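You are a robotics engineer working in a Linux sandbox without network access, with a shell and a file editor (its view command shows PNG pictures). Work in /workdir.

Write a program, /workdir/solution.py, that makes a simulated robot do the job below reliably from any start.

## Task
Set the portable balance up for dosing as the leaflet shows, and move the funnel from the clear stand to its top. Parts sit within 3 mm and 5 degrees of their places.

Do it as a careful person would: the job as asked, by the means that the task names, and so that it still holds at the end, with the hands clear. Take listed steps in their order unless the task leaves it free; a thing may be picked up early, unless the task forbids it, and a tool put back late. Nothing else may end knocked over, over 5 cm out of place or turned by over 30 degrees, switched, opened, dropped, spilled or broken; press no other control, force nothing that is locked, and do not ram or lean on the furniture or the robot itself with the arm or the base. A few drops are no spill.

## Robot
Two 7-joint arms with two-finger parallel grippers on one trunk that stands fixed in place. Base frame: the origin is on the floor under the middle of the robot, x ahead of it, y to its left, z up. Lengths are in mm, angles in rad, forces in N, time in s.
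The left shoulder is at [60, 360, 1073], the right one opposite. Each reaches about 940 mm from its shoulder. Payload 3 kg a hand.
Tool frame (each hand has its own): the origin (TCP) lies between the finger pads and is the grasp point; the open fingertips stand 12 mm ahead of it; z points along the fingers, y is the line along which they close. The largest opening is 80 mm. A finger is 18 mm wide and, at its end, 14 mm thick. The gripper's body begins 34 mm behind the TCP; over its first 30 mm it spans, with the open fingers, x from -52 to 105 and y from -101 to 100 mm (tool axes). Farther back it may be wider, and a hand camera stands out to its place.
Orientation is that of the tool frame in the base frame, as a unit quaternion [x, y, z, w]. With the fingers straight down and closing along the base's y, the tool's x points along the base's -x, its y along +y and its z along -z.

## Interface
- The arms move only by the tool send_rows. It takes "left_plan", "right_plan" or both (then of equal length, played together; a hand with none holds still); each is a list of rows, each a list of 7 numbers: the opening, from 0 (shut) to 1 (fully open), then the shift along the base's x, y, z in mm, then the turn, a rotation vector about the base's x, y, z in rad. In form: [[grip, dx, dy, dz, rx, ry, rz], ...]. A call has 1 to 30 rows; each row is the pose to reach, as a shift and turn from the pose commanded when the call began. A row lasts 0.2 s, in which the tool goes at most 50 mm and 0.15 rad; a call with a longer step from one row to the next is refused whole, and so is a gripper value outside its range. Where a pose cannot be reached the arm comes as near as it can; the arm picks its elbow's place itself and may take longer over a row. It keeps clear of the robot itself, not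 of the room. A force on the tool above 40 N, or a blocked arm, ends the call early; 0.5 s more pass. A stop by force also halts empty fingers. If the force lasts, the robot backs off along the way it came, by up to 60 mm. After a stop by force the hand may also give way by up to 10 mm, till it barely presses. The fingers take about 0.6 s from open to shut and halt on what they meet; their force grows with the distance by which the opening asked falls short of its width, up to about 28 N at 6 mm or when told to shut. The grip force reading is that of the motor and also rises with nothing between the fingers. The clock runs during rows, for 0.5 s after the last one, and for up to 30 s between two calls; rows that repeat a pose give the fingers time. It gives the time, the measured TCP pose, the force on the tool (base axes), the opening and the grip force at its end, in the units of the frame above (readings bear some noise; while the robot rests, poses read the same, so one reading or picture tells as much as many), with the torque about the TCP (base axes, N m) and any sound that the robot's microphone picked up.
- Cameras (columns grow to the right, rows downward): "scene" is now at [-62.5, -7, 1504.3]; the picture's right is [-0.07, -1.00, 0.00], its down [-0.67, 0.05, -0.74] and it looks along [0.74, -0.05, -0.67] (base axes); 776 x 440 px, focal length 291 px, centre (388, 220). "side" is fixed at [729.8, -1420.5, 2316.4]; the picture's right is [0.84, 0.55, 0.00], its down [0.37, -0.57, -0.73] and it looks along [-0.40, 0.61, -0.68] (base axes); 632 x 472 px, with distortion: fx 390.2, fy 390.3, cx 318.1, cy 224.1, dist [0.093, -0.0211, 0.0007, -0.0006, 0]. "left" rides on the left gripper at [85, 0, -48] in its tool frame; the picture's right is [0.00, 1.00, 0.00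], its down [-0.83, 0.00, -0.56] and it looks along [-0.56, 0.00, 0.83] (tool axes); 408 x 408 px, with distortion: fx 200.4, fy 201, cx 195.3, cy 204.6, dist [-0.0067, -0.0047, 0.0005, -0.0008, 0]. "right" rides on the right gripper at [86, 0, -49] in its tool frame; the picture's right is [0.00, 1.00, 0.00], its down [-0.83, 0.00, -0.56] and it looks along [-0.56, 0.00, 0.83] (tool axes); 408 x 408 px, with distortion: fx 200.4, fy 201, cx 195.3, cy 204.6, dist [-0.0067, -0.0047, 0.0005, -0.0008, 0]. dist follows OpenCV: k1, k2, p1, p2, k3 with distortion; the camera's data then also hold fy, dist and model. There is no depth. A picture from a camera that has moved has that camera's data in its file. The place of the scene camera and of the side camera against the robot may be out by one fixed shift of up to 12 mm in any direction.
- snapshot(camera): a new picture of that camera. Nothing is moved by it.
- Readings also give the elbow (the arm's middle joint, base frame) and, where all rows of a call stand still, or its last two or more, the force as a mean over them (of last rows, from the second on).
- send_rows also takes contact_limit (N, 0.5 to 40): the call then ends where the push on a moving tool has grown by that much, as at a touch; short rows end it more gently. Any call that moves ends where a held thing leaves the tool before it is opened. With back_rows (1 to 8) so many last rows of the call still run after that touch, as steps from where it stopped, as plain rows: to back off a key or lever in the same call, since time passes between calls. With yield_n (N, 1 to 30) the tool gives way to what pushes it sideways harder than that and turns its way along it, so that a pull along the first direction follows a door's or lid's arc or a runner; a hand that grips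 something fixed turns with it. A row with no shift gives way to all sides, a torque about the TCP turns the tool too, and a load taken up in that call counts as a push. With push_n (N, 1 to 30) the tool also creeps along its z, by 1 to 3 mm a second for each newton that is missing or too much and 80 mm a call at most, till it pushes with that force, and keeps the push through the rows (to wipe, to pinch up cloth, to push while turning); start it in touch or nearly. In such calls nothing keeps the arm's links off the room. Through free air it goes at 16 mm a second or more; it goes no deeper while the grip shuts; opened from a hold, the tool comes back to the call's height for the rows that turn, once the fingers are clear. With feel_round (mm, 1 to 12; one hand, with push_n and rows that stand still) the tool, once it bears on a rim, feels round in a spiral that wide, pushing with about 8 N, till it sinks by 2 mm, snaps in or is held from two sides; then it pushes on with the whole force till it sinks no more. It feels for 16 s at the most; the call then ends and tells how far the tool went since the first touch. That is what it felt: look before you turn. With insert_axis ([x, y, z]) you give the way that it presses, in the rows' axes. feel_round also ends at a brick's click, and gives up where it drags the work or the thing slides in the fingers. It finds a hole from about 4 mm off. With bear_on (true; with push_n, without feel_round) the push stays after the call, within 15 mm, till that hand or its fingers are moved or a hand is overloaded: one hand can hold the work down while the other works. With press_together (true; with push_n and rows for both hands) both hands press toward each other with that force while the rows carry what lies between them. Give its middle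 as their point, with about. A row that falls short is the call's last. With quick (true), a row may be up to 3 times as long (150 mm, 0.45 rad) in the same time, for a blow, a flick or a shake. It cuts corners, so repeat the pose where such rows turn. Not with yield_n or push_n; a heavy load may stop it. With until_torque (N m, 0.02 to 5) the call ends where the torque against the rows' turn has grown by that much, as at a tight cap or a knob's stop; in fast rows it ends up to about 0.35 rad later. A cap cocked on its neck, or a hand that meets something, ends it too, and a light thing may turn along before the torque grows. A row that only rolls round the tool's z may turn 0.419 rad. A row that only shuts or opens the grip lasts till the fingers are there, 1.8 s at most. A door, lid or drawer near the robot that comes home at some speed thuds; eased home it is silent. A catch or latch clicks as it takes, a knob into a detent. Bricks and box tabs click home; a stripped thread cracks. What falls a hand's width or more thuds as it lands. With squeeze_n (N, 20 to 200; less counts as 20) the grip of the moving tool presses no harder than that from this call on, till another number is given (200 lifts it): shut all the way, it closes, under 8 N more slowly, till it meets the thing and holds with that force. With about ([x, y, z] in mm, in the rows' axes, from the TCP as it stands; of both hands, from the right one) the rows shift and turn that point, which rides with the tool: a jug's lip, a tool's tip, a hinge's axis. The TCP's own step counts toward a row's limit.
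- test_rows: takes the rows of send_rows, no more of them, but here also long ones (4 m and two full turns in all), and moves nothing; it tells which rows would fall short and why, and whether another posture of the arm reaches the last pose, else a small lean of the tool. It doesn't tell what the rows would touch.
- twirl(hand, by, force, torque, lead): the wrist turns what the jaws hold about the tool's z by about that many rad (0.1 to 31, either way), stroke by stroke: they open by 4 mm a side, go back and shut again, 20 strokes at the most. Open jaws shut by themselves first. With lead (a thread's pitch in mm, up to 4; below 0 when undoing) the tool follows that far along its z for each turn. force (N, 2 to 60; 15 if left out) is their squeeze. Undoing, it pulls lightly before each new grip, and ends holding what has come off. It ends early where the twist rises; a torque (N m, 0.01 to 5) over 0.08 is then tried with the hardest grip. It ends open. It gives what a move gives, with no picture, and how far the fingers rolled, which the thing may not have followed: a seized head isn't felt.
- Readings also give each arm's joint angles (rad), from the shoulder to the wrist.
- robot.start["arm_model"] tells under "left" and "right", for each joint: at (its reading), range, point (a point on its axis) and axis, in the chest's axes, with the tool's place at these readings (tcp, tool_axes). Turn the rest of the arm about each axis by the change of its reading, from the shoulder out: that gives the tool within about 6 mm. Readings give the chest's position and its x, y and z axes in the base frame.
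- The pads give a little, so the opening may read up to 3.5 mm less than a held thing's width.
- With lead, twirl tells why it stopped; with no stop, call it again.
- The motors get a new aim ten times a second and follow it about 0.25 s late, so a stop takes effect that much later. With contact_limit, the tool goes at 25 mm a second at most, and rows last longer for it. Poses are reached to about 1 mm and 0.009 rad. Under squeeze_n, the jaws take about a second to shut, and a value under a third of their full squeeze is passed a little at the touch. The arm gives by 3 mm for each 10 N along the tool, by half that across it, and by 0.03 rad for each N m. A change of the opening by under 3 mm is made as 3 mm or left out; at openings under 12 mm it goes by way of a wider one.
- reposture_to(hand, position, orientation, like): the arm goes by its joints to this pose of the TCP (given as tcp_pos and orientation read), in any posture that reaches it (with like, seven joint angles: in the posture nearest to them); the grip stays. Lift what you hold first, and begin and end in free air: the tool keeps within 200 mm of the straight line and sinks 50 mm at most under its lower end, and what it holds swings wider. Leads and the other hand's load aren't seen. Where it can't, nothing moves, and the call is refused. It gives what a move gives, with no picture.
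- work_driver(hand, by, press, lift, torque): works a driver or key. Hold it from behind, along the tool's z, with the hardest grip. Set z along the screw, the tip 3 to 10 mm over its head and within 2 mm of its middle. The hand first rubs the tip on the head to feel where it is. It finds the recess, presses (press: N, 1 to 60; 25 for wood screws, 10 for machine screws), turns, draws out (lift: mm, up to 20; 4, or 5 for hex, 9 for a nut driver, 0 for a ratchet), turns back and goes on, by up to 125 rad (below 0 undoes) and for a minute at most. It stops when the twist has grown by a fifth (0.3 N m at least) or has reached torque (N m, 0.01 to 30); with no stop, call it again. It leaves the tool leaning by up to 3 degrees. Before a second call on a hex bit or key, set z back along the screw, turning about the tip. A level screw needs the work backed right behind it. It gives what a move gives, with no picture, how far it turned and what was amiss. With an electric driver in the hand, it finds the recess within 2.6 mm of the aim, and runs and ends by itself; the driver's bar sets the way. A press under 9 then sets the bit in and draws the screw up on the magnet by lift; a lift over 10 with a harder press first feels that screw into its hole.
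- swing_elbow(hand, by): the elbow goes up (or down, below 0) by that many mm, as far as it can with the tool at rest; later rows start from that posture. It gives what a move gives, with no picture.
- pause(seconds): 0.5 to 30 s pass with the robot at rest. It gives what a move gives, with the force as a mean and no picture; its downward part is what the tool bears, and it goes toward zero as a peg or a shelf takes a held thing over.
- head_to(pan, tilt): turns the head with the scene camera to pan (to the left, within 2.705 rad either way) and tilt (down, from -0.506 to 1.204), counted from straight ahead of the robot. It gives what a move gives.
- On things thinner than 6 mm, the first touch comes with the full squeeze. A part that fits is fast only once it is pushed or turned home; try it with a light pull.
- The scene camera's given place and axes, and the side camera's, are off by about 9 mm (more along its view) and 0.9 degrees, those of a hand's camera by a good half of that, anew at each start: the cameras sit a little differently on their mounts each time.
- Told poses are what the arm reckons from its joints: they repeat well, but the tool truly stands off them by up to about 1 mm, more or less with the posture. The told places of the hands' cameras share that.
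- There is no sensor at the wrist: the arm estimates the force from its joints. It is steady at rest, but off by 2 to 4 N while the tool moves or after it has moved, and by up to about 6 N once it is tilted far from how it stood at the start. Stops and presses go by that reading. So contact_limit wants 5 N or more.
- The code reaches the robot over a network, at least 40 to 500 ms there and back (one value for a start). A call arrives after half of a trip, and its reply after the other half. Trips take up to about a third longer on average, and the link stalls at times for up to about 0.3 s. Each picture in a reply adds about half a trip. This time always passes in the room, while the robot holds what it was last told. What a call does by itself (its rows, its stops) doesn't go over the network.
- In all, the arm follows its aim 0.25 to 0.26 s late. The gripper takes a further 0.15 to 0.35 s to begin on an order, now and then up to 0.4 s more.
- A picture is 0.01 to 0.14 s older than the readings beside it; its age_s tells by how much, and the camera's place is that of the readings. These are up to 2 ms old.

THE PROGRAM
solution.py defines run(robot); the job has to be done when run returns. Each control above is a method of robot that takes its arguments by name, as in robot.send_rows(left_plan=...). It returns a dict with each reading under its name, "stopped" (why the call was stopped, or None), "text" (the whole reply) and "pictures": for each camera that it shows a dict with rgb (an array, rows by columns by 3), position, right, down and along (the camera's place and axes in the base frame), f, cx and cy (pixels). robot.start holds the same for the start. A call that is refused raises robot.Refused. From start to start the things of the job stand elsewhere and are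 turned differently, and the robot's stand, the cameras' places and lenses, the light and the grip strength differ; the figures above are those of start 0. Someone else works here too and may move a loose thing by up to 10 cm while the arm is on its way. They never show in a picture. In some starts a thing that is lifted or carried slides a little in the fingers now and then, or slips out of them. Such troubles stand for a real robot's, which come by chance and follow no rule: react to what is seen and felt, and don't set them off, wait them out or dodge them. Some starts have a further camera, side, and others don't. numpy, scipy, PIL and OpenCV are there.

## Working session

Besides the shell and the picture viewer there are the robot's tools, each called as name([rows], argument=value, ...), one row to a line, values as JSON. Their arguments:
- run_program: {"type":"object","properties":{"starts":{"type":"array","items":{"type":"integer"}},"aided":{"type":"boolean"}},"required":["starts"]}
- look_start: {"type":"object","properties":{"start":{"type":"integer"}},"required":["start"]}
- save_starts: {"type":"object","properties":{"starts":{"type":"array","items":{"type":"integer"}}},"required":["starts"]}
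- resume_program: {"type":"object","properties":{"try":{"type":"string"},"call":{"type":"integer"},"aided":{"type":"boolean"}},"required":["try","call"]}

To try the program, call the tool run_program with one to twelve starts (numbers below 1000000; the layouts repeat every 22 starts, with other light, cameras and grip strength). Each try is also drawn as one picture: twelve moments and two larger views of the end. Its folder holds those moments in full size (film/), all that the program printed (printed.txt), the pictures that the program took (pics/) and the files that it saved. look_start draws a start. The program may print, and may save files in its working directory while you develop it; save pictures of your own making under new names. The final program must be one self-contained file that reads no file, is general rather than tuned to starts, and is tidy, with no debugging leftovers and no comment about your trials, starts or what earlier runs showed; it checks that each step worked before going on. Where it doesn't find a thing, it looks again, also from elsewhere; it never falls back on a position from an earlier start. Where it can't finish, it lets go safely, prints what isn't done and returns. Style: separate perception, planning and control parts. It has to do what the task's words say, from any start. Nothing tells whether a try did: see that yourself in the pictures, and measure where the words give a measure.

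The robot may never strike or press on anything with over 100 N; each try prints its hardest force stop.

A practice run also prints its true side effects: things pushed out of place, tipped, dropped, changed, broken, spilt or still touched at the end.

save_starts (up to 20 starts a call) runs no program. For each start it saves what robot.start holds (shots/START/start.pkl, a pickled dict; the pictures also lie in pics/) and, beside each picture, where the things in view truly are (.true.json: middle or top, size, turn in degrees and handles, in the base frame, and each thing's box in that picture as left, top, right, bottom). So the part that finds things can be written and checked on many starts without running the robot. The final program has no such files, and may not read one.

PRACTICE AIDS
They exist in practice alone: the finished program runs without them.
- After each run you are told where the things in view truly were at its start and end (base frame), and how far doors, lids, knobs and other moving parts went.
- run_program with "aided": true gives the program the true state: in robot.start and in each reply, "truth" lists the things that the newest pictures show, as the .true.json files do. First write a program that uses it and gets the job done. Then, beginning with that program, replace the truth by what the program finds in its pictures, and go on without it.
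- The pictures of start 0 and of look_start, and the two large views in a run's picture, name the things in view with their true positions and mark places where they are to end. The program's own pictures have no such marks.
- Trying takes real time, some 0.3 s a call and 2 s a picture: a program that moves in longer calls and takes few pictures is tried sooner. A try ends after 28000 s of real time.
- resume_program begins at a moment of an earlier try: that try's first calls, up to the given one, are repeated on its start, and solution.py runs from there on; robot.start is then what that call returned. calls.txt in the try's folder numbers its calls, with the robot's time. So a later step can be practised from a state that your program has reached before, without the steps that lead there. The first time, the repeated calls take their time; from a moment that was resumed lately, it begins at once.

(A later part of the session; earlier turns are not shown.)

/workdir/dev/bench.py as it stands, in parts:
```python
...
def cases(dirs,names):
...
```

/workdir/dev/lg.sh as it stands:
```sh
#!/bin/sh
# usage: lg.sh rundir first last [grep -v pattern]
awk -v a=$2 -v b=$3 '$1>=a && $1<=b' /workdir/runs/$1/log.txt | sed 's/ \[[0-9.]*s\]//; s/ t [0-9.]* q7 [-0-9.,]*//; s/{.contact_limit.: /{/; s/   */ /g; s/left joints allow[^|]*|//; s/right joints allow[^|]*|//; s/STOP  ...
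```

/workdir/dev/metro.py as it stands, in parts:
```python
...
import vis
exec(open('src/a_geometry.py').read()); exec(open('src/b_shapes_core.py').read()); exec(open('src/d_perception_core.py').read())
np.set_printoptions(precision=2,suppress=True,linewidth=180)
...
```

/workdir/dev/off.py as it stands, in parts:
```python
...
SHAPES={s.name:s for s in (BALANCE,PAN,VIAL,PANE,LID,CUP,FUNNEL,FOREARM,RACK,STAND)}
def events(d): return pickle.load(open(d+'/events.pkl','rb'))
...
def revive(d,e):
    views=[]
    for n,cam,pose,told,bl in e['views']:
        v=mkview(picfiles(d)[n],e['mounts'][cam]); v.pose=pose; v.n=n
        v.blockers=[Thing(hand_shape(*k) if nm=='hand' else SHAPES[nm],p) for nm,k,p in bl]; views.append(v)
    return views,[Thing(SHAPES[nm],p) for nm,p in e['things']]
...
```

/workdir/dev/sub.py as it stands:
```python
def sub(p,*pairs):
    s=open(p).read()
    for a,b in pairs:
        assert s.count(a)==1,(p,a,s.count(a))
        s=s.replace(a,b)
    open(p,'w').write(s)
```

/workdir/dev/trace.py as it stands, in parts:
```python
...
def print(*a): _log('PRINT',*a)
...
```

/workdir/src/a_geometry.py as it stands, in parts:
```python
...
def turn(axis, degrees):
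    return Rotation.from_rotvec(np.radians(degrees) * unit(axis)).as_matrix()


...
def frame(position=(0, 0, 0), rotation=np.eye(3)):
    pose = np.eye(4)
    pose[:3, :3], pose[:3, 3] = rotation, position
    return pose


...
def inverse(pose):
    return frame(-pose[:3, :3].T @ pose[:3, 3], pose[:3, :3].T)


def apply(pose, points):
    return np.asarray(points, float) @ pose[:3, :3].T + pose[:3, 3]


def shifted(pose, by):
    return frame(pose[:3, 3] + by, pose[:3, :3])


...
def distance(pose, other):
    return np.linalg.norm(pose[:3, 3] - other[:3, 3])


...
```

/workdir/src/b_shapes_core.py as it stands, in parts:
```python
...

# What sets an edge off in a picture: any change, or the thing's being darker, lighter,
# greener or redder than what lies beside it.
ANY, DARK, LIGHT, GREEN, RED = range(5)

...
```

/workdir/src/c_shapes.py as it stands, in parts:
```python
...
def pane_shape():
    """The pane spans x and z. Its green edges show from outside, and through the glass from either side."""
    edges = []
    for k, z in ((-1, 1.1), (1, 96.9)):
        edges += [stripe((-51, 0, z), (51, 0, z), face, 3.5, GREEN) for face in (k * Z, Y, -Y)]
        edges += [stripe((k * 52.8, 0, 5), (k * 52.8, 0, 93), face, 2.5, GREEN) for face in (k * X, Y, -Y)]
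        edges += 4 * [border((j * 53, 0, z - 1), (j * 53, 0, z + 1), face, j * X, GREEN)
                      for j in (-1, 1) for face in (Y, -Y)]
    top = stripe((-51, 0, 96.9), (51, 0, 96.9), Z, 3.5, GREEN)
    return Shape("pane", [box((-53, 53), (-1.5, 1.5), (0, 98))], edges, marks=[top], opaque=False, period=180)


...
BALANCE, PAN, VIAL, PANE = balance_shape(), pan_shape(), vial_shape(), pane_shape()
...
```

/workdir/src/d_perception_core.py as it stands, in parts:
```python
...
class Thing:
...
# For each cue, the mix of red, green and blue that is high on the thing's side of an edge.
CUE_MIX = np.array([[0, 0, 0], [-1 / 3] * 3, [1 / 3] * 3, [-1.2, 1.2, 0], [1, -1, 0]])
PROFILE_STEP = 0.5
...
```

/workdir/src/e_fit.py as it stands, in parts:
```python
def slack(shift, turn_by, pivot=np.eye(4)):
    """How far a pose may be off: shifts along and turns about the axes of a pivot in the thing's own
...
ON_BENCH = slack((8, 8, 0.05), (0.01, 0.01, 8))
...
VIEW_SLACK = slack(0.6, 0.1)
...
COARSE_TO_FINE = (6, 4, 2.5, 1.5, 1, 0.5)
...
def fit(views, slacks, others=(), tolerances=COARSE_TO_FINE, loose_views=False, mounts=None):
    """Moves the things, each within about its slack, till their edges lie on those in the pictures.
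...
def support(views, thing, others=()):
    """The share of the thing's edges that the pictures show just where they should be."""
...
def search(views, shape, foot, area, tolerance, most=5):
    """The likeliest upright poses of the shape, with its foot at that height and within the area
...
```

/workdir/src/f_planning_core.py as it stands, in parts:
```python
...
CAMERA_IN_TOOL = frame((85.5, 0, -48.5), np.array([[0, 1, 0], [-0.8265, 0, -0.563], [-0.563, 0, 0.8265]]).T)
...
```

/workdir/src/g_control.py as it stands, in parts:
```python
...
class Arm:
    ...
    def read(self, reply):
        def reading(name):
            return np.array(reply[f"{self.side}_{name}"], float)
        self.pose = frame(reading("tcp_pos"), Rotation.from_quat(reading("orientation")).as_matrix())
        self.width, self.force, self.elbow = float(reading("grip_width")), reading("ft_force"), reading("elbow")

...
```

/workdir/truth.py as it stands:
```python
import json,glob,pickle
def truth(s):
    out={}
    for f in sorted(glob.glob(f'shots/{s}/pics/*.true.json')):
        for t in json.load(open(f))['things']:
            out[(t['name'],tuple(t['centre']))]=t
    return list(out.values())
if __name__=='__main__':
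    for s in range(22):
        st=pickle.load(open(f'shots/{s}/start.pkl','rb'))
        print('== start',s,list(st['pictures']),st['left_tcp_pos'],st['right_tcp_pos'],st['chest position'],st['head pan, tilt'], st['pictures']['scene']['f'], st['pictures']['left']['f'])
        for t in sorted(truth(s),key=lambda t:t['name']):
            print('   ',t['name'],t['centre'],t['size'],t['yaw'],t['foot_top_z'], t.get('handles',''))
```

```bash
cd /workdir && cat dev/ev.py; python3 dev/ev.py runs/025_start14 141:pane 187:pane; W=150 dev/lg.sh 025_start19 278 325 'NOTHING' | head -50
```

```text
"""usage: ev.py rundir n[:shape] ...  -> v/a.png"""
exec(open('/workdir/dev/off.py').read())
ims=[]
for a in sys.argv[1:]:
    if '/' in a: d=a; EV=events(d); continue
    n,*nm=a.split(':')
    es=[e for e in EV if e['n']==int(n) and (not nm or e['things'][0][0]==nm[0])]
    views,things=revive(d,es[0]); ims+=[zoom(v,things) for v in views[:4]]
grid(ims,min(4,len(ims)),'/workdir/v/a.png')
278 rows l 1 [0. 0. 0.] g0 -> [752.3 24.1 991. ] f [-2.1 2. -1. ] w 2.8
279 rows l 2 [ 0. -0. -2.] g0 {12.0} -> [752.1 24. 989.3] f [-1.6 2.3 -0.4] w 2.8
281 is_seen pane True (761.9 26.4 895.7 y-164.4 l0.6) 0.41 0.26 err [-1.6 -0.5 0.7] yaw -164.0 tilt 0
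281 is_seen balance True (778.9 -28.1 726.7 y15.7 l0.0) 0.59 0.67 err [-1. -1.2 1.7] yaw -74.0 tilt 0
281 measure_held pane True off seat [ 1.6 0.1 123.3 -0. -0.6 -0. ] slid [-2.2 -1. -0.8]
282 rows l 6 [ 1. 0.5 -18.2] g0 {12.0} -> [753.2 23.9 971.2] f [-0.5 1.2 -0.5] w 2.8
283 rows l 2 [-0.5 0.4 -0. ] g0 {12.0} -> [752.4 25. 971. ] f [-0.9 1.4 -1.1] w 2.8
284 rows l 2 [ 0.3 -0.7 0.2] g0 {12.0} -> [752.8 24. 971.4] f [-2.4 0.6 -2.8] w 2.8
285 rows l 2 [-0.1 0.3 -0.2] g0 {12.0} -> [752.9 24.1 971.2] f [-1.6 -0.2 -2.9] w 2.8
287 is_seen pane False (764.6 27.1 877.5 y-163.8 l0.0) 0.12 0.23 err [-0.4 0.1 0.5] yaw -164.0 tilt 0
287 measure_held pane False off seat [ -1.2 0.1 105.1 0. 0. 0.6] slid [-0.8 -0.6 -1.1]
287 TROUBLE the pane is not in the hand as it should be
287 PRINT Trying again, as the pane is not in the hand as it should be.
288 rows l 4 [ 0. 0. 21.2] g0 -> [752.9 24.1 992.3] f [-0.7 1.1 -2.1] w 2.8
290 rows l 30 [-28.4 105.7 0.1] g0 -> [724.1 129.3 992.4] f [-0.8 -0.7 -1.1] w 2.8
291 rows l 1 [0. 0. 0.] g0 -> [724.1 129.3 992.3] f [-0.8 -0.7 -1.2] w 2.8
292 rows l 9 [ 0. 0. -104.] g0 -> [724.6 130. 888.2] f [-2.1 -0.5 -0.7] w 2.8
293 rows l 9 [ 0. 0. -30.] g0 {12.0} -> [724.4 130. 858.5] f [-1.4 1.5 -1. ] w 2.8
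294 rows l 2 [ 0.1 -0.2 -0.1] g0 {12.0} -> [724.4 130. 858.3] f [-1.6 1.2 -1.9] w 2.8
295 rows l 13 [ 0. 0. -30.] g0 {7.0} -> [724.7 129.9 847.8] f [-2.5 0.1 1. ] w 2.8 STOP 7 (left hand): the force on the tool changed by as much as was
295 TEXT  stopped in row 7 (left hand): the force on the tool changed by as much as was asked; the commanded pose now lies on the row's line, as far a
296 rows l 5 [ 1.1 0.2 10.6] g0 {12.0} -> [725.5 130.1 858.2] f [-2.3 1.7 -1.5] w 2.8
297 rows l 13 [ 0. 0. -30.] g0 {7.0} -> [726.4 129.3 847.8] f [-0.8 0.3 -1. ] w 2.8 STOP 8 (left hand): the force on the tool changed by as much as wa
297 TEXT  stopped in row 8 (left hand): the force on the tool changed by as much as was asked; the commanded pose now lies on the row's line, as far a
298 rows l 5 [-3.1 0.2 10.6] g0 {12.0} -> [722.3 130.4 858.4] f [-2.4 3. -1.2] w 2.8
299 rows l 2 [ 1. -0.9 0. ] g0 {12.0} -> [723.4 129.7 858.1] f [-1.6 2.6 -1.2] w 2.8
300 rows l 2 [-0.1 -0.2 0.3] g0 {12.0} -> [723.3 129.5 858.5] f [-1.8 1.1 -2.5] w 2.8
301 rows l 13 [ 0. 0. -30.] g0 {7.0} -> [723.7 129.4 847.7] f [-1.4 -0.3 0.1] w 2.8 STOP 8 (left hand): the force on the tool changed by as much as wa
301 TEXT  stopped in row 8 (left hand): the force on the tool changed by as much as was asked; the commanded pose now lies on the row's line, as far a
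302 rows l 5 [ 0.6 1.6 10.7] g0 {12.0} -> [723.7 130.1 858. ] f [-1.2 1.2 -4. ] w 2.8
303 rows l 2 [0.6 0.9 0.4] g0 {12.0} -> [724.8 131.5 858.4] f [-1. 1. -2.6] w 2.8
304 rows l 2 [-0.5 -0.5 0. ] g0 {12.0} -> [723.7 131.2 858.4] f [-0.8 0.8 -1.9] w 2.8
305 rows l 2 [ 0.6 -0.2 0. ] g0 {12.0} -> [724.8 130.9 858.8] f [-1. 2.6 -2.7] w 2.8
306 rows l 13 [ 0. 0. -30.] g0 {7.0} -> [724.8 130.9 847.5] f [-1.9 0.8 -0.9] w 2.8 STOP 8 (left hand): the force on the tool changed by as much as wa
306 TEXT  stopped in row 8 (left hand): the force on the tool changed by as much as was asked; the commanded pose now lies on the row's line, as far a
307 rows l 5 [-0. -2.3 10.9] g0 {12.0} -> [724.5 128.5 857.8] f [-3.1 1.7 -1.5] w 2.8
308 rows l 2 [0.3 0.1 0.6] g0 {12.0} -> [724.4 128.4 858.8] f [-3.2 1.1 -1.8] w 2.8
309 rows l 13 [ 0. 0. -30.] g0 {7.0} -> [725.6 127.8 847.6] f [ 0.2 1.4 -0.8] w 2.8 STOP 8 (left hand): the force on the tool changed by as much as wa
309 TEXT  stopped in row 8 (left hand): the force on the tool changed by as much as was asked; the commanded pose now lies on the row's line, as far a
310 rows l 5 [ 1.4 2.5 10.8] g0 {12.0} -> [726.5 131.3 858.4] f [ 0.7 0.3 -1.5] w 2.8
311 rows l 2 [ 0.5 -1. 0. ] g0 {12.0} -> [726.5 130.2 858.5] f [ 0.4 0. -1.9] w 2.8
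312 rows l 13 [ 0. 0. -30.] g0 {7.0} -> [727.2 130.1 847.6] f [-2. 1.1 0.1] w 2.8 STOP 7 (left hand): the force on the tool changed by as much as was 
312 TEXT  stopped in row 7 (left hand): the force on the tool changed by as much as was asked; the commanded pose now lies on the row's line, as far a
313 rows l 5 [-5.1 -0.9 10.8] g0 {12.0} -> [721.9 129.3 858.6] f [-1.9 1.2 -3. ] w 2.8
314 rows l 13 [ 0. 0. -30.] g0 {7.0} -> [721.5 129.4 828.4] f [-1.7 0. 1.2] w 2.8
315 rows l 3 [0. 0. 0.] g20 -> [721.6 129.4 828.5] f [-1.6 0. 2.1] w 19.6
316 rows l 13 [ 0. 0. 53.] g20 {12.0} -> [721.5 129.4 880.8] f [-0.7 -0.2 -1.8] w 19.6
317 rows l 4 [ 0. 0. 32.9] g20 -> [721.4 129.3 914.4] f [-1.3 1.5 -1.8] w 19.6
318 rows l 3 [0. 0. 0.] g20 -> [721.4 129.3 914.4] f [-1.4 1.5 -1.7] w 19.6
319 is_seen rack True (708.3 146.8 726.7 y12.9 l0.0) 0.81 err [ 0.3 -1.2 1.7] yaw -77.0 tilt 0
```

View /workdir/v/a.png

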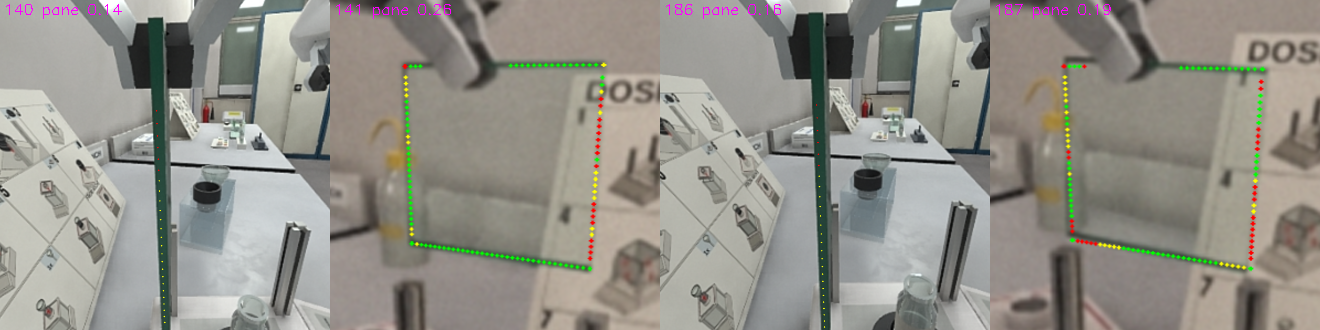

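```bash
cd /workdir && cat dev/off.py dev/bench.py
```

```text
"""Offline helpers: loads the sources and a try's pictures."""
import sys,glob,json,time,pickle; sys.path[:0]=['/workdir/dev','/workdir']
import vis
from truth import truth
exec(''.join(open(f).read() for f in sorted(glob.glob('/workdir/src/*.py'))))
np.set_printoptions(precision=2,suppress=True,linewidth=180)
def mkview(f,mount=np.eye(4),opening=80):
    p=vis.load(f); cam='left' if 'left' in f else 'right'
    v=View(cam,p,mount); v.file=f; v.raw=p['rgb']
    v.blockers=[Thing(hand_shape(opening,False),v.told@inverse(CAMERA_IN_TOOL))]
    return v
NAMES={'black vial pan':PAN,'dosing vial':VIAL,'glass pane':PANE,'shield lid':LID,'black funnel cup':CUP,'powder funnel':FUNNEL,'portable balance':BALANCE,'pane rack':RACK}
def true_poses(start):
    out={}
    for t in truth(start%22):
        if t['name'] in NAMES:
            s=NAMES[t['name']]; p=upright((*t['centre'][:2],t['foot_top_z'][0]),t['yaw'])
            if s is BALANCE: p=upright(p[:3,3],t['yaw']+90)@frame((30,0,0))
            if s is RACK: p=upright(p[:3,3],t['yaw']+90)
            out.setdefault(s,[]).append(p)
    out.setdefault(BALANCE,[upright((810,-50,725))])
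    return out
def overlay(v,things,scale=2,show=None):
    im=cv2.resize(v.raw,None,fx=scale,fy=scale,interpolation=cv2.INTER_CUBIC)
    for t in (things if show is None else show):
        e=v.edges_of(t,things)
        if not len(e): continue
        tol=pixel_tolerance(v,t,0.7); off,w,g=match_edges(v,e,tol); off=off/tol; px,_=v.project(e['point'])
        for p,o in zip(px,off):
            c=(0,255,0) if abs(o)<0.7 else (255,255,0) if abs(o)<1.5 else (255,0,0)
            cv2.circle(im,tuple(np.round(((p+0.5)*scale-0.5)*8).astype(int)),12,c,-1,cv2.LINE_AA,3)
    return im[::-1,::-1]
def grid(ims,cols,out):
    ims=list(ims)
    while len(ims)%cols: ims.append(np.zeros_like(ims[0]))
    cv2.imwrite(out,np.vstack([np.hstack(ims[i:i+cols]) for i in range(0,len(ims),cols)])[...,::-1])
SHAPES={s.name:s for s in (BALANCE,PAN,VIAL,PANE,LID,CUP,FUNNEL,FOREARM,RACK,STAND)}
def events(d): return pickle.load(open(d+'/events.pkl','rb'))
@functools.cache
def picfiles(d):
    ns=[int(l.split()[0]) for l in open(d+'/calls.txt') if 'snapshot' in l]
    fs=sorted((f for f in glob.glob(d+'/pics/*.png') if '/000_' not in f),key=lambda f:int(f.split('/')[-1].split('_')[0]))
    return dict(zip(ns,fs))
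def revive(d,e):
    views=[]
    for n,cam,pose,told,bl in e['views']:
        v=mkview(picfiles(d)[n],e['mounts'][cam]); v.pose=pose; v.n=n
        v.blockers=[Thing(hand_shape(*k) if nm=='hand' else SHAPES[nm],p) for nm,k,p in bl]; views.append(v)
    return views,[Thing(SHAPES[nm],p) for nm,p in e['things']]
def zoom(v,things,size=330,half=None,show=None):
    t=things[0]; im=overlay(v,things,3,show if show is not None else things[:1])[::-1,::-1]; c=apply(t.pose,t.shape.height/2*Z)
    px,d=v.project(c[None]); half=half or 0.8*np.ptp(t.shape.corners,axis=0).max()
    s=size/(2*half*v.focal[0]/d[0]*3); s=max(s,size/1224); c0=px[0]*3+1
    out=cv2.warpAffine(np.ascontiguousarray(im),np.array([[-s,0,size/2+s*c0[0]],[0,-s,size/2+s*c0[1]]]),(size,size),flags=cv2.INTER_AREA)
    cv2.putText(out,'%s %s %.2f'%(v.n,t.shape.name,support([v],t,things)),(3,14),0,0.5,(255,0,255),1)
    return out
"""Offline test bench on logged is_seen events with truth."""
exec(open('/workdir/dev/off.py').read())
import re
def cases(dirs,names):
    out=[]
    for d in dirs:
        EV=events(d); L=open(d+'/log.txt').read().split('\n'); S=[(i,l) for i,l in enumerate(L) if l.split(' ')[1:2]==['is_seen']]
        assert len(S)==len(EV)
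        last={}
        for e,(i,l) in zip(EV,S):
            nm=e['things'][0][0]
            m=re.search(r'err \[([^\]]*)\] yaw (\S+) tilt (\S+)',l)
            if nm not in names or not m or nm=='rack': continue
            err=np.array(m.group(1).split(),float)
            if np.linalg.norm(err)>8: continue
            nxt=[x for x in L[i+1:i+4] if x.split(' ')[0]==str(e['n']) and 'measure_' in x]
            stage='survey' if len(e['views'])>4 else 'pick' if len(e['views'])==1 else 'two' if not nxt else ('held' if 'held' in nxt[0] else 'seated') if nxt[0].split()[2]==nm or nm in nxt[0].split()[2:5] else 'holder'
            views,things=revive(d,e)
            for v in views: v.pose=v.told@e['mounts'][v.camera]
            t=things[0]; c=apply(t.pose,(-30,0,73) if t.shape is BALANCE else t.shape.height/2*Z)-err
            if stage=='pick':
                dist=np.linalg.norm((views[0].told@inverse(CAMERA_IN_TOOL))[:3,3]-t.position)-t.shape.height
                stage='pick'+('A' if dist>48 else 'B' if dist>8 else 'C')
            true=upright(c-t.shape.height/2*Z,yaw_of(t.pose)) if t.shape is not BALANCE else t.pose
            out.append(dict(d=d,n=e['n'],stage=stage,name=nm,views=views,true=raised(true,0.6),others=[o for o in things[1:] if o.shape.name!=nm or nm=='pane']))
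    return out
def evaluate(C,shape,false=True):
    rng=np.random.default_rng(0); R={}
    for c in C:
        sl=ON_BENCH if c['stage'][:4] in('pick','surv') else slack(3,1,frame(shape.height*0.8*Z))
        t=Thing(shape,shifted(c['true'],rng.normal(0,1.5,3)*(1,1,0 if sl is ON_BENCH else 1)))
        fit(c['views'],{t:sl},c['others'],COARSE_TO_FINE[1:],len(c['views'])==2); c['fit']=t
        e=apply(t.pose,shape.height/2*Z)-apply(c['true'],shape.height/2*Z); fs=0
        if false:
            for a in (70,250):
                f=Thing(shape,shifted(c['true'],turn(Z,a+c['n'])@(45*X) if c['stage'][-1]!='C' else turn(Z,a+c['n'])@(16*X))); fit(c['views'],{f:sl},c['others'],COARSE_TO_FINE[1:]); fs=max(fs,support(c['views'],f,c['others']) if distance(f.pose,t.pose)>5 else 0)
        R.setdefault(c['stage'],[]).append([*e,lean_of(t.pose),support(c['views'],t,c['others']),fs])
    for k in sorted(R):
        r=np.array(R[k]); print('%-7s n%-3d err %s sd %s lean %.1f sup %.2f min %.2f false %.2f max %.2f'%(k,len(r),r[:,:3].mean(0).round(1),r[:,:3].std(0).round(1),r[:,3].mean(),r[:,4].mean(),r[:,4].min(),r[:,5].mean(),r[:,5].max()))
def groups(C,shape,parts):
    """mean offset (mm) and response of each edge group at the fitted poses"""
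    for name,(edges,walls) in parts.items():
        g=Shape('g',shape.solids,edges,walls,opaque=shape.opaque,period=0); R={}
        for c in C:
            for i,v in enumerate(c['views']):
                t=Thing(g,c['fit'].pose); e=v.edges_of(t,c['others'])
                if len(e)<3: continue
                px=pixel_tolerance(v,t,1.2); f,w,gr=match_edges(v,e,px); ok=np.isfinite(f)
                k=c['stage']+('' if len(c['views'])!=2 else str(i)); mm=f/np.linalg.norm(gr,axis=1); w=w/np.minimum(v.across(e)[3],1)
                R.setdefault(k,[]).append([np.nansum(mm*w),w[ok].sum(),np.nansum(w*np.exp(-(f/pixel_tolerance(v,t,.7))**2)),len(e)])
        print('%-9s'%name,*['%s %+.1f/%.2f'%(k,(s:=np.sum(R[k],0))[0]/max(s[1],1e-6),s[2]/s[3]) for k in sorted(R)])
RUNS=['runs/019_start%d'%s for s in (1,2,3,4)]
def relative(dirs,name,shape=None,verbose=False):
    """error of the held part's foot relative to its holder, after a joint fit"""
    R=[]; rng=np.random.default_rng(0)
    for d in dirs:
        EV=events(d); L=open(d+'/log.txt').read().split('\n'); S=[(i,l) for i,l in enumerate(L) if l.split(' ')[1:2]==['is_seen']]; r=[]
        for k,(e,(i,l)) in enumerate(zip(EV,S)):
            if e['things'][0][0]!=name or len(e['views'])!=2 or 'measure_held '+name not in L[i+2] or 'err' not in l or 'err' not in L[i+1]: continue
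            errs=[np.array(re.search(r'err \[([^\]]*)\]',x).group(1).split(),float) for x in (l,L[i+1])]
            views,things=revive(d,e)
            for v in views: v.pose=v.told@e['mounts'][v.camera]
            part=things[0]; part.shape=shape or part.shape; holder=next(t for t in things[1:] if t.shape.name==L[i+1].split()[2]); bal=next(t for t in things if t.shape is BALANCE)
            mid=lambda t:apply(t.pose,(-30,0,73) if t.shape is BALANCE else t.shape.height/2*Z)
            true=[mid(part)-errs[0],mid(holder)-errs[1]]; tool=views[0].told@inverse(CAMERA_IN_TOOL)
            part.pose=shifted(part.pose,errs[1]-errs[0])
            sl={bal:slack((1.5,1.5,0.3),(0.1,0.1,1)),part:slack((3,0.5,3),(0.2,0.5,0.15),inverse(part.pose)@tool)}; sl.setdefault(holder,slack((1.5,1.5,0.7),(0.2,0.2,1)))
            fit(views,sl,things,COARSE_TO_FINE[1:],True)
            r.append(((mid(part)-true[0])-(mid(holder)-true[1]))@turn(Z,yaw_of(tool)))
        if r: R.append(np.mean(r,0)); verbose and print(d,len(r),np.mean(r,0).round(1),np.std(r,0).round(1))
    print(name,'tool x,y,z mean',np.mean(R,0).round(2),'rms',np.sqrt(np.mean(np.square(R),0)).round(2))
```

```bash
cd /workdir && cat > dev/t_pane.py <<'E'
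exec(open('/workdir/dev/bench.py').read())
dirs=sorted(glob.glob('runs/02[45]_start*'))
data=[]; racks=[]
for d in dirs:
    EV=events(d); L=open(d+'/log.txt').read().split('\n'); S=[(i,l) for i,l in enumerate(L) if l.split(' ')[1:2]==['is_seen']]
    k=0
    for e,(i,l) in zip(EV,S):
        if e['things'][0][0]=='pane' and len(e['views'])==2 and 'measure_held pane' in L[i+2] and 'err' in l and 'err' in L[i+1]:
            k+=1
            if k%3: continue
            errs=[np.array(re.search(r'err \[([^\]]*)\]',x).group(1).split(),float) for x in (l,L[i+1])]
            data.append((d,e,errs,revive(d,e)))
print(len(data))
for mix in ([-1.2,1.2,0],[-1.2,1.0,0],[-1.2,0.8,0],[-1.2,0.6,0.2],[-1.2,0.6,0]):
    CUE_MIX[GREEN]=mix; R=[]; rng=np.random.default_rng(0)
    for d,e,errs,(views,things) in data:
        things=[Thing(t.shape,t.pose) for t in things]
        for v in views: v.pose=v.told@e['mounts'][v.camera]
        part=things[0]; bal=next(t for t in things if t.shape is BALANCE)
        mid=lambda t:apply(t.pose,(-30,0,73) if t.shape is BALANCE else t.shape.height/2*Z)
        true=[mid(part)-errs[0],mid(bal)-errs[1]]; tool=views[0].told@inverse(CAMERA_IN_TOOL)
        part.pose=shifted(part.pose,errs[1]-errs[0]+rng.normal(0,1,3)*(1,0,1)@part.pose[:3,:3].T)
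        sl={bal:slack((1.5,1.5,0.3),(0.1,0.1,1)),part:slack((2,0.5,3),(0.2,0.6,0.15),inverse(part.pose)@tool)}
        fit(views,sl,things,COARSE_TO_FINE[1:],True)
        f=Thing(PANE,part.pose@frame((9,0,-12)))
        fit(views,{f:slack((1,0.5,1),(0.2,0.6,0.15),inverse(part.pose)@tool)},things[1:],COARSE_TO_FINE[3:])
        R.append([*((mid(part)-true[0])-(mid(bal)-true[1]))@part.pose[:3,:3],support(views,part,things),support(views[:1],part,things),support(views[1:],part,things),support(views,f,things[1:])])
    R=np.array(R); print(mix,'rms',np.sqrt((R[:,:3]**2).mean(0)),'mean',R[:,:3].mean(0),'sup',R[:,3:].mean(0),'min',R[:,3:].min(0),'false max %.2f'%R[:,6].max())
E
python3 dev/t_pane.py; python3 dev/ev.py runs/024_start6 172:rack 180:rack runs/025_start12 304:lid runs/024_start8 389:funnel
```

```text
43
[-1.2, 1.2, 0] rms [0.52 0.44 0.54] mean [ 0.08 -0.08 -0.23] sup [0.45 0.63 0.33 0.19] min [0.17 0.14 0.17 0.1 ] false max 0.24
[-1.2, 1.0, 0] rms [0.47 0.44 0.48] mean [ 0.16 -0.09 -0.1 ] sup [0.61 0.64 0.54 0.2 ] min [0.34 0.12 0.36 0.07] false max 0.31
[-1.2, 0.8, 0] rms [0.48 0.44 0.47] mean [ 0.18 -0.1  -0.07] sup [0.67 0.63 0.62 0.21] min [0.42 0.11 0.44 0.08] false max 0.30
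[-1.2, 0.6, 0.2] rms [0.48 0.44 0.48] mean [ 0.18 -0.1  -0.06] sup [0.66 0.63 0.61 0.21] min [0.41 0.11 0.43 0.09] false max 0.30
[-1.2, 0.6, 0] rms [0.5  0.44 0.47] mean [ 0.2  -0.1  -0.05] sup [0.69 0.62 0.65 0.22] min [0.46 0.1  0.49 0.1 ] false max 0.34
```

View /workdir/v/a.png

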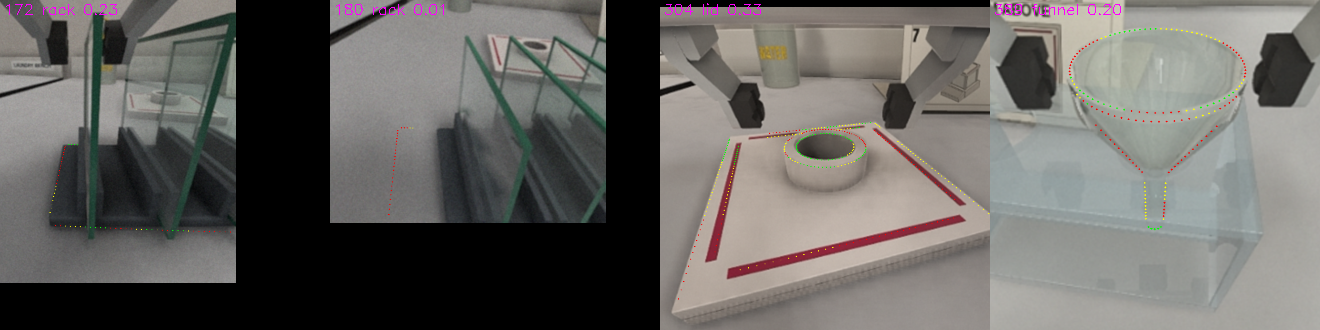

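```bash
cd /workdir && W=150 dev/lg.sh 024_start6 160 215 'rows' | head -30; W=150 dev/lg.sh 025_start12 290 318 'NOTHING' | head -40
```

```text
160 is_seen vial True (782.5 -24.5 788.8 y16.2 l1.3) 0.63 0.54 err [-0.1 0.5 1.2] yaw -86.0 tilt 0
160 measure_seated the vial in the pan [1. 1.3] [ 0.7 0.1 0.9 -0.7 -1.1 0. ]
161 choose_transfer the back pane in its slots left cost 3.9 grasp [-14. 0. 95.] pick [22.5 35. 0. ] spare 286 place [-73.9 35. 0. ] spare 22 whole Tr
165 post_observer [ 695.4 -127.6 989.9] [40.2 35.3 -0.3]
166 is_seen rack True (690.8 254.6 725.1 y-157.5 l0.0) 0.61 err [-0.2 0.6 0.1] yaw -68.0 tilt 0
166 is_seen pane True (667.8 310.1 733.1 y22.5 l0.2) 0.76 err [-0.2 0.2 0.1] yaw 22.0 tilt 0
168 is_seen rack True (691.9 254.8 725.1 y-157.4 l0.0) 0.39 err [0.9 0.8 0.1] yaw -68.0 tilt 0
168 is_seen pane True (668.8 310.3 733.1 y22.5 l0.3) 0.74 err [0.7 0.5 0.1] yaw 22.0 tilt 0
172 is_seen rack False (690.3 252.7 725.1 y-159.6 l0.0) 0.29 err [-0.7 -1.3 0.1] yaw -68.0 tilt 0
172 TROUBLE the pane is not where it was
172 PRINT Trying again, as the pane is not where it was.
175 is_seen rack True (675.5 291.2 725.1 y-157.6 l0.0) 0.43 err [-15.5 37.2 0.1] yaw -68.0 tilt 0
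175 seek rack True (675.5 291.2 725.1 y-157.6 l0.0)
175 choose_transfer the back pane in its slots left cost 3.7 grasp [-14. 0. 95.] pick [22.6 35. -0.3] spare 305 place [-73.9 35. 0. ] spare 22 whole T
179 post_observer [ 695.4 -126.8 989.2] [40. 35.7 0.1]
180 is_seen rack True (675.9 291.1 725.1 y-157.5 l0.0) 0.46 err [-15.1 37.1 0.1] yaw -68.0 tilt 0
180 is_seen pane False (652.9 346.7 733.1 y22.5 l0.3) 0.00 err [-15.2 36.9 0.1] yaw 22.0 tilt 0
180 TROUBLE the pane is not where it was
180 PRINT Trying again, as the pane is not where it was.
182 is_seen rack True (660.3 328.2 725.1 y22.6 l0.0) 0.37 err [-30.7 74.2 0.1] yaw -68.0 tilt 0
182 seek rack True (660.3 328.2 725.1 y22.6 l0.0)
182 choose_transfer the back pane in its slots left cost 3.7 grasp [-14. 0. 95.] pick [22.4 35. 0.3] spare 264 place [-73.9 35. 0. ] spare 22 whole Tr
186 post_observer [ 695.7 -127.5 989.5] [39.6 35.6 0. ]
187 is_seen rack True (660.3 329.0 725.1 y22.5 l0.0) 0.31 err [-30.7 75. 0.1] yaw -68.0 tilt 0
187 is_seen pane True (683.4 273.5 733.1 y22.5 l0.1) 0.72 err [0.4 0.3 0.1] yaw 22.0 tilt 0
189 is_seen rack False (660.5 329.0 725.1 y22.2 l0.0) 0.28 err [-30.5 75. 0.1] yaw -68.0 tilt 0
189 TROUBLE the pane is not where it was
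189 PRINT Trying again, as the pane is not where it was.
192 is_seen rack True (690.8 254.5 725.1 y-157.7 l0.0) 0.69 err [-0.2 0.5 0.1] yaw -68.0 tilt 0
192 seek rack True (690.8 254.5 725.1 y-157.7 l0.0)
291 rows r 3 [ 14.4 -38.4 34.5] g80 -> [ 801.1 -207. 989.7] f [0.7 1.9 2.4] w 80.0
291 post_observer [ 801.1 -207. 989.7] [96. 35.9 -0.2]
292 is_seen lid True (888.2 214.8 724.6 y-72.7 l0.0) 0.83 err [ 3.2 2.8 -0.9] yaw -73.0 tilt 0
293 rows l 11 [ 0.5 1.9 -133. ] g70 -> [886.8 214.5 778.3] f [ 1.4 -1.5 1.3] w 69.5
294 TROUBLE the lid is not where it was
294 PRINT Trying again, as the lid is not where it was.
295 rows l 3 [0. 0. 0.] g70 -> [886.9 215.6 778.2] f [ 1.1 -2.4 1.7] w 69.5
296 rows l 9 [ 0. 0. 133.4] g70 -> [886.7 215.6 911.3] f [ 1.2 -1.5 1. ] w 69.5
297 is_seen lid True (847.2 278.8 724.6 y23.0 l0.0) 0.84 err [ 3.2 2.8 -0.9] yaw -67.0 tilt 0
297 seek lid True (847.2 278.8 724.6 y-67.0 l0.0)
297 choose_transfer the lid on the posts left cost 0.4 grasp [-0.2 -0.9 29.4] pick [ 8. 15. 0.] spare 51 place [ 1.6 15. -0. ] spare 35 whole True
299 rows l 5 [-40.4 63.1 -0.8] g70 -> [846.5 278.7 910.6] f [ 1.1 -0.5 0.8] w 69.5
301 rows r 8 [-107.5 3.2 -34.5] g80 -> [ 694.3 -203.8 955.2] f [1.3 2.4 2.6] w 80.0
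301 post_observer [ 694.3 -203.8 955.2] [63.8 45.7 0.1]
302 is_seen lid True (846.1 278.3 724.6 y-67.1 l0.0) 0.91 err [ 2.1 2.3 -0.9] yaw -67.0 tilt 0
303 rows l 11 [ -1. -0.5 -133. ] g70 -> [846.1 278.3 778.1] f [ 1.3 -1.5 2.1] w 69.5
304 is_seen lid False (847.6 279.0 724.6 y-66.7 l0.0) 0.33 err [ 3.6 3. -0.9] yaw -67.0 tilt 0
304 TROUBLE the lid is not where it was
304 PRINT Trying again, as the lid is not where it was.
305 rows l 3 [0. 0. 0.] g70 -> [846. 278.3 778.1] f [ 1.4 -1.6 2.1] w 69.5
306 rows l 9 [ 0. 0. 133.5] g70 -> [845.2 277.8 911.4] f [ 0.9 -1.1 0.8] w 69.5
307 is_seen lid True (846.6 278.4 724.6 y22.9 l0.0) 0.89 err [ 2.6 2.4 -0.9] yaw -67.0 tilt 0
307 seek lid True (846.6 278.4 724.6 y-67.1 l0.0)
307 choose_transfer the lid on the posts left cost 0.4 grasp [-0.2 -0.9 29.4] pick [ 7.9 15. -0. ] spare 52 place [ 1.6 15. -0. ] spare 35 whole True
309 rows l 2 [ 0.5 0.5 -0.9] g70 -> [846.1 278.7 910.2] f [ 1.2 -0.6 0.4] w 69.5
311 rows r 3 [-0.7 -0. 0. ] g80 -> [ 692.9 -203.9 954.9] f [ 0.2 -1.7 3.8] w 80.0
311 post_observer [ 692.9 -203.9 954.9] [64. 45.7 0.1]
312 is_seen lid True (846.8 279.7 724.6 y-67.1 l0.0) 0.88 err [ 2.8 3.7 -0.9] yaw -67.0 tilt 0
313 rows l 11 [ 0.2 1.3 -133. ] g70 -> [846.6 279.9 777.1] f [ 1.9 -0.9 2.2] w 69.5
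314 is_seen lid True (847.0 279.2 724.6 y-66.9 l0.0) 0.43 err [ 3. 3.2 -0.9] yaw -67.0 tilt 0
315 rows l 2 [ 0.2 -0.5 0. ] g70 {12.0} -> [846.3 278.9 777.1] f [1. 0.2 1.6] w 69.5
316 rows l 2 [-0.2 0.1 0.5] g70 {12.0} -> [846.4 279. 778.2] f [1.3 0.1 0.8] w 69.5
317 rows l 2 [-0.3 0. -0.6] g70 {12.0} -> [846.2 278.8 777.1] f [1.1 0.1 0.7] w 69.5
318 rows l 8 [ 0. 0. -23.5] g70 {7.0} -> [845.6 279.5 753.8] f [ 0.9 -1.5 2.5] w 69.5
```

```bash
cd /workdir && python3 - <<'E'
exec(open('dev/sub.py').read())
sub('src/b_shapes_core.py',('''# What sets an edge off in a picture: any change, or the thing's being darker, lighter,
# greener or redder than what lies beside it.
ANY, DARK, LIGHT, GREEN, RED = range(5)''','''# What sets an edge off in a picture: any change, or the thing's being darker, lighter, greener,
# redder, or both darker and greener than what lies beside it.
ANY, DARK, LIGHT, GREEN, RED, DARK_GREEN = range(6)'''))
sub('src/c_shapes.py',('face, 3.5, GREEN) for face in (k * Z, Y, -Y)]','face, 3.5, DARK_GREEN) for face in (k * Z, Y, -Y)]'),
('face, 2.5, GREEN) for face in (k * X, Y, -Y)]','face, 2.5, DARK_GREEN) for face in (k * X, Y, -Y)]'),
('face, j * X, GREEN)','face, j * X, DARK_GREEN)'))
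sub('src/d_perception_core.py',('[1, -1, 0]])','[1, -1, 0], [-1.2, 0.85, 0]])'))
E
cat > dev/t_pick.py <<'E'
exec(open('/workdir/dev/bench.py').read())
dirs=sorted(glob.glob('runs/02[45]_start*'))
C=[c for c in cases(dirs,sys.argv[1:]) if c['stage'][:4]=='pick']
for nm in sys.argv[1:]:
  for vs in (None,slack(0.8,0.15),slack(1.5,0.3)):
    R={}; rng=np.random.default_rng(0)
    if vs is not None: VIEW_SLACK=vs
    for c in C:
        if c['name']!=nm: continue
        v=c['views'][0]; p0=v.pose
        t=Thing(SHAPES[nm],shifted(c['true'],rng.normal(0,1.5,3)*(1,1,0)))
        fit([v],{t:ON_BENCH},c['others'],COARSE_TO_FINE,vs is not None); s=support([v],t,c['others']); v.pose=p0
        f=Thing(SHAPES[nm],shifted(c['true'],turn(Z,c['n']*37)@((45 if c['stage'][-1]!='C' else 18)*X)))
        fit([v],{f:ON_BENCH},c['others'],COARSE_TO_FINE,vs is not None); fs=support([v],f,c['others']) if distance(f.pose,t.pose)>5 else 0; v.pose=p0
        R.setdefault(c['stage'],[]).append([*((t.pose-c['true'])[:3,3]@(v.told@inverse(CAMERA_IN_TOOL))[:3,:3])[:2],s,fs])
    print(nm,' | '.join('%s xy %.1f %.1f sup %.2f/%.2f f %.2f'%(k[-1],*np.sqrt((r[:,:2]**2).mean(0)),r[:,2].mean(),r[:,2].min(),r[:,3].max()) for k in sorted(R) for r in [np.array(R[k])]))
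E
(python3 dev/t_pick.py lid pan cup > /tmp/a.txt &  python3 dev/t_pick.py funnel vial > /tmp/b.txt; wait); cat /tmp/a.txt /tmp/b.txt
```

```text
Still running in the background as job /tmp/bash_jobs.1000/96530020d1e1 (pid 5635).
```

```bash
sleep 5; cat /tmp/a.txt /tmp/b.txt; top -b -n1 | head -12; free -m
```

```text
top - 15:16:23 up  2:56,  0 users,  load average: 4.32, 3.89, 3.12
Tasks: 84 total, 2 running, 82 sleep, 0 d-sleep, 0 stopped, 0 zombie
%Cpu(s): 52.4 us,  2.4 sy,  0.0 ni, 45.2 id,  0.0 wa,  0.0 hi,  0.0 si,  0.0 st 
MiB Mem :   3984.7 total,   2209.7 free,   1848.5 used,    101.0 buff/cache     
MiB Swap:      0.0 total,      0.0 free,      0.0 used.   2136.2 avail Mem 

  PID USER      PR  NI    VIRT    RES    SHR S  %CPU  %MEM     TIME+ COMMAND
 5641 agent     20   0 2056072   1.6g  12564 R  98.3  39.9   3:04.39 python3.13
    1 root      10 -10   65736  13500   9976 S   0.0   0.3   0:47.67 process_a+
    2 root      20   0       0      0      0 S   0.0   0.0   0:00.00 kthreadd
    3 root      20   0       0      0      0 S   0.0   0.0   0:00.00 pool_work+
    4 root       0 -20       0      0      0 I   0.0   0.0   0:00.00 kworker/R+
               total        used        free      shared  buff/cache   available
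Mem:            3984        1848        2209          13         101        2136
Swap:              0           0           0
```

```bash
cd /workdir && kill -- -$(cat /tmp/bash_jobs.1000/96530020d1e1/pid); python3 - <<'E'
exec(open('dev/sub.py').read())
sub('dev/bench.py',('def cases(dirs,names):','def cases(dirs,names,only=None):'),("            views,things=revive(d,e)\n            for v in views: v.pose=v.told@e['mounts'][v.camera]\n            t=things[0]","            if only and stage not in only: continue\n            views,things=revive(d,e)\n            for v in views: v.pose=v.told@e['mounts'][v.camera]\n            t=things[0]"))
sub('dev/t_pick.py',("C=[c for c in cases(dirs,sys.argv[1:]) if c['stage'][:4]=='pick']\nfor nm in sys.argv[1:]:\n","for nm in sys.argv[1:]:\n  C=cases(dirs,[nm],['pick'])\n"))
E
export OMP_NUM_THREADS=1 OPENBLAS_NUM_THREADS=1; time (python3 dev/t_pick.py lid pan cup > /tmp/a.txt &  python3 dev/t_pick.py funnel vial > /tmp/b.txt; wait); cat /tmp/a.txt /tmp/b.txt
```

```text
lid A xy 1.5 1.7 sup 0.86/0.68 f 0.34 | B xy 1.5 1.2 sup 0.60/0.38 f 0.30 | C xy 1.2 1.3 sup 0.56/0.35 f 0.55
lid A xy 1.5 1.7 sup 0.90/0.86 f 0.35 | B xy 1.3 1.3 sup 0.72/0.63 f 0.34 | C xy 1.2 1.2 sup 0.66/0.46 f 0.55
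lid A xy 1.5 1.6 sup 0.90/0.87 f 0.35 | B xy 1.2 1.3 sup 0.73/0.63 f 0.34 | C xy 1.1 1.2 sup 0.67/0.43 f 0.39
pan A xy 1.3 1.0 sup 0.78/0.73 f 0.14 | B xy 0.8 1.0 sup 0.65/0.25 f 0.16 | C xy 0.8 1.0 sup 0.59/0.16 f 0.14
pan A xy 1.3 1.0 sup 0.78/0.73 f 0.14 | B xy 0.8 1.0 sup 0.70/0.37 f 0.16 | C xy 0.8 1.0 sup 0.64/0.27 f 0.14
pan A xy 1.2 0.9 sup 0.79/0.74 f 0.15 | B xy 1.0 1.0 sup 0.75/0.63 f 0.17 | C xy 0.9 1.0 sup 0.69/0.51 f 0.15
cup A xy 1.0 1.1 sup 0.81/0.56 f 0.26 | B xy 0.8 1.1 sup 0.68/0.08 f 0.19 | C xy 1.1 1.1 sup 0.57/0.03 f 0.25
cup A xy 1.1 1.1 sup 0.82/0.59 f 0.26 | B xy 0.8 1.1 sup 0.74/0.18 f 0.19 | C xy 0.8 1.1 sup 0.70/0.14 f 0.26
cup A xy 1.1 1.0 sup 0.83/0.65 f 0.25 | B xy 1.0 1.1 sup 0.80/0.43 f 0.24 | C xy 1.0 1.1 sup 0.78/0.49 f 0.35
funnel A xy 0.8 0.9 sup 0.62/0.49 f 0.17 | B xy 0.6 1.0 sup 0.34/0.24 f 0.14 | C xy 1.1 0.9 sup 0.27/0.17 f 0.21
funnel A xy 1.1 1.0 sup 0.66/0.59 f 0.16 | B xy 0.8 1.0 sup 0.34/0.20 f 0.14 | C xy 1.2 0.9 sup 0.29/0.15 f 0.17
funnel A xy 1.4 1.0 sup 0.67/0.59 f 0.17 | B xy 1.2 1.0 sup 0.36/0.30 f 0.14 | C xy 2.0 0.8 sup 0.32/0.21 f 0.18
vial A xy 1.3 0.8 sup 0.72/0.65 f 0.14 | B xy 1.4 1.0 sup 0.47/0.34 f 0.12 | C xy 2.6 0.9 sup 0.37/0.29 f 0.28
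vial A xy 1.3 0.8 sup 0.72/0.65 f 0.14 | B xy 1.2 1.0 sup 0.48/0.37 f 0.14 | C xy 2.4 0.9 sup 0.38/0.30 f 0.30
vial A xy 1.2 0.8 sup 0.72/0.66 f 0.14 | B xy 1.2 0.9 sup 0.50/0.41 f 0.14 | C xy 1.9 0.8 sup 0.40/0.27 f 0.28bash: kill: (-5635) - No such process

real	0m51.937s
user	1m19.571s
sys	0m0.573s
```

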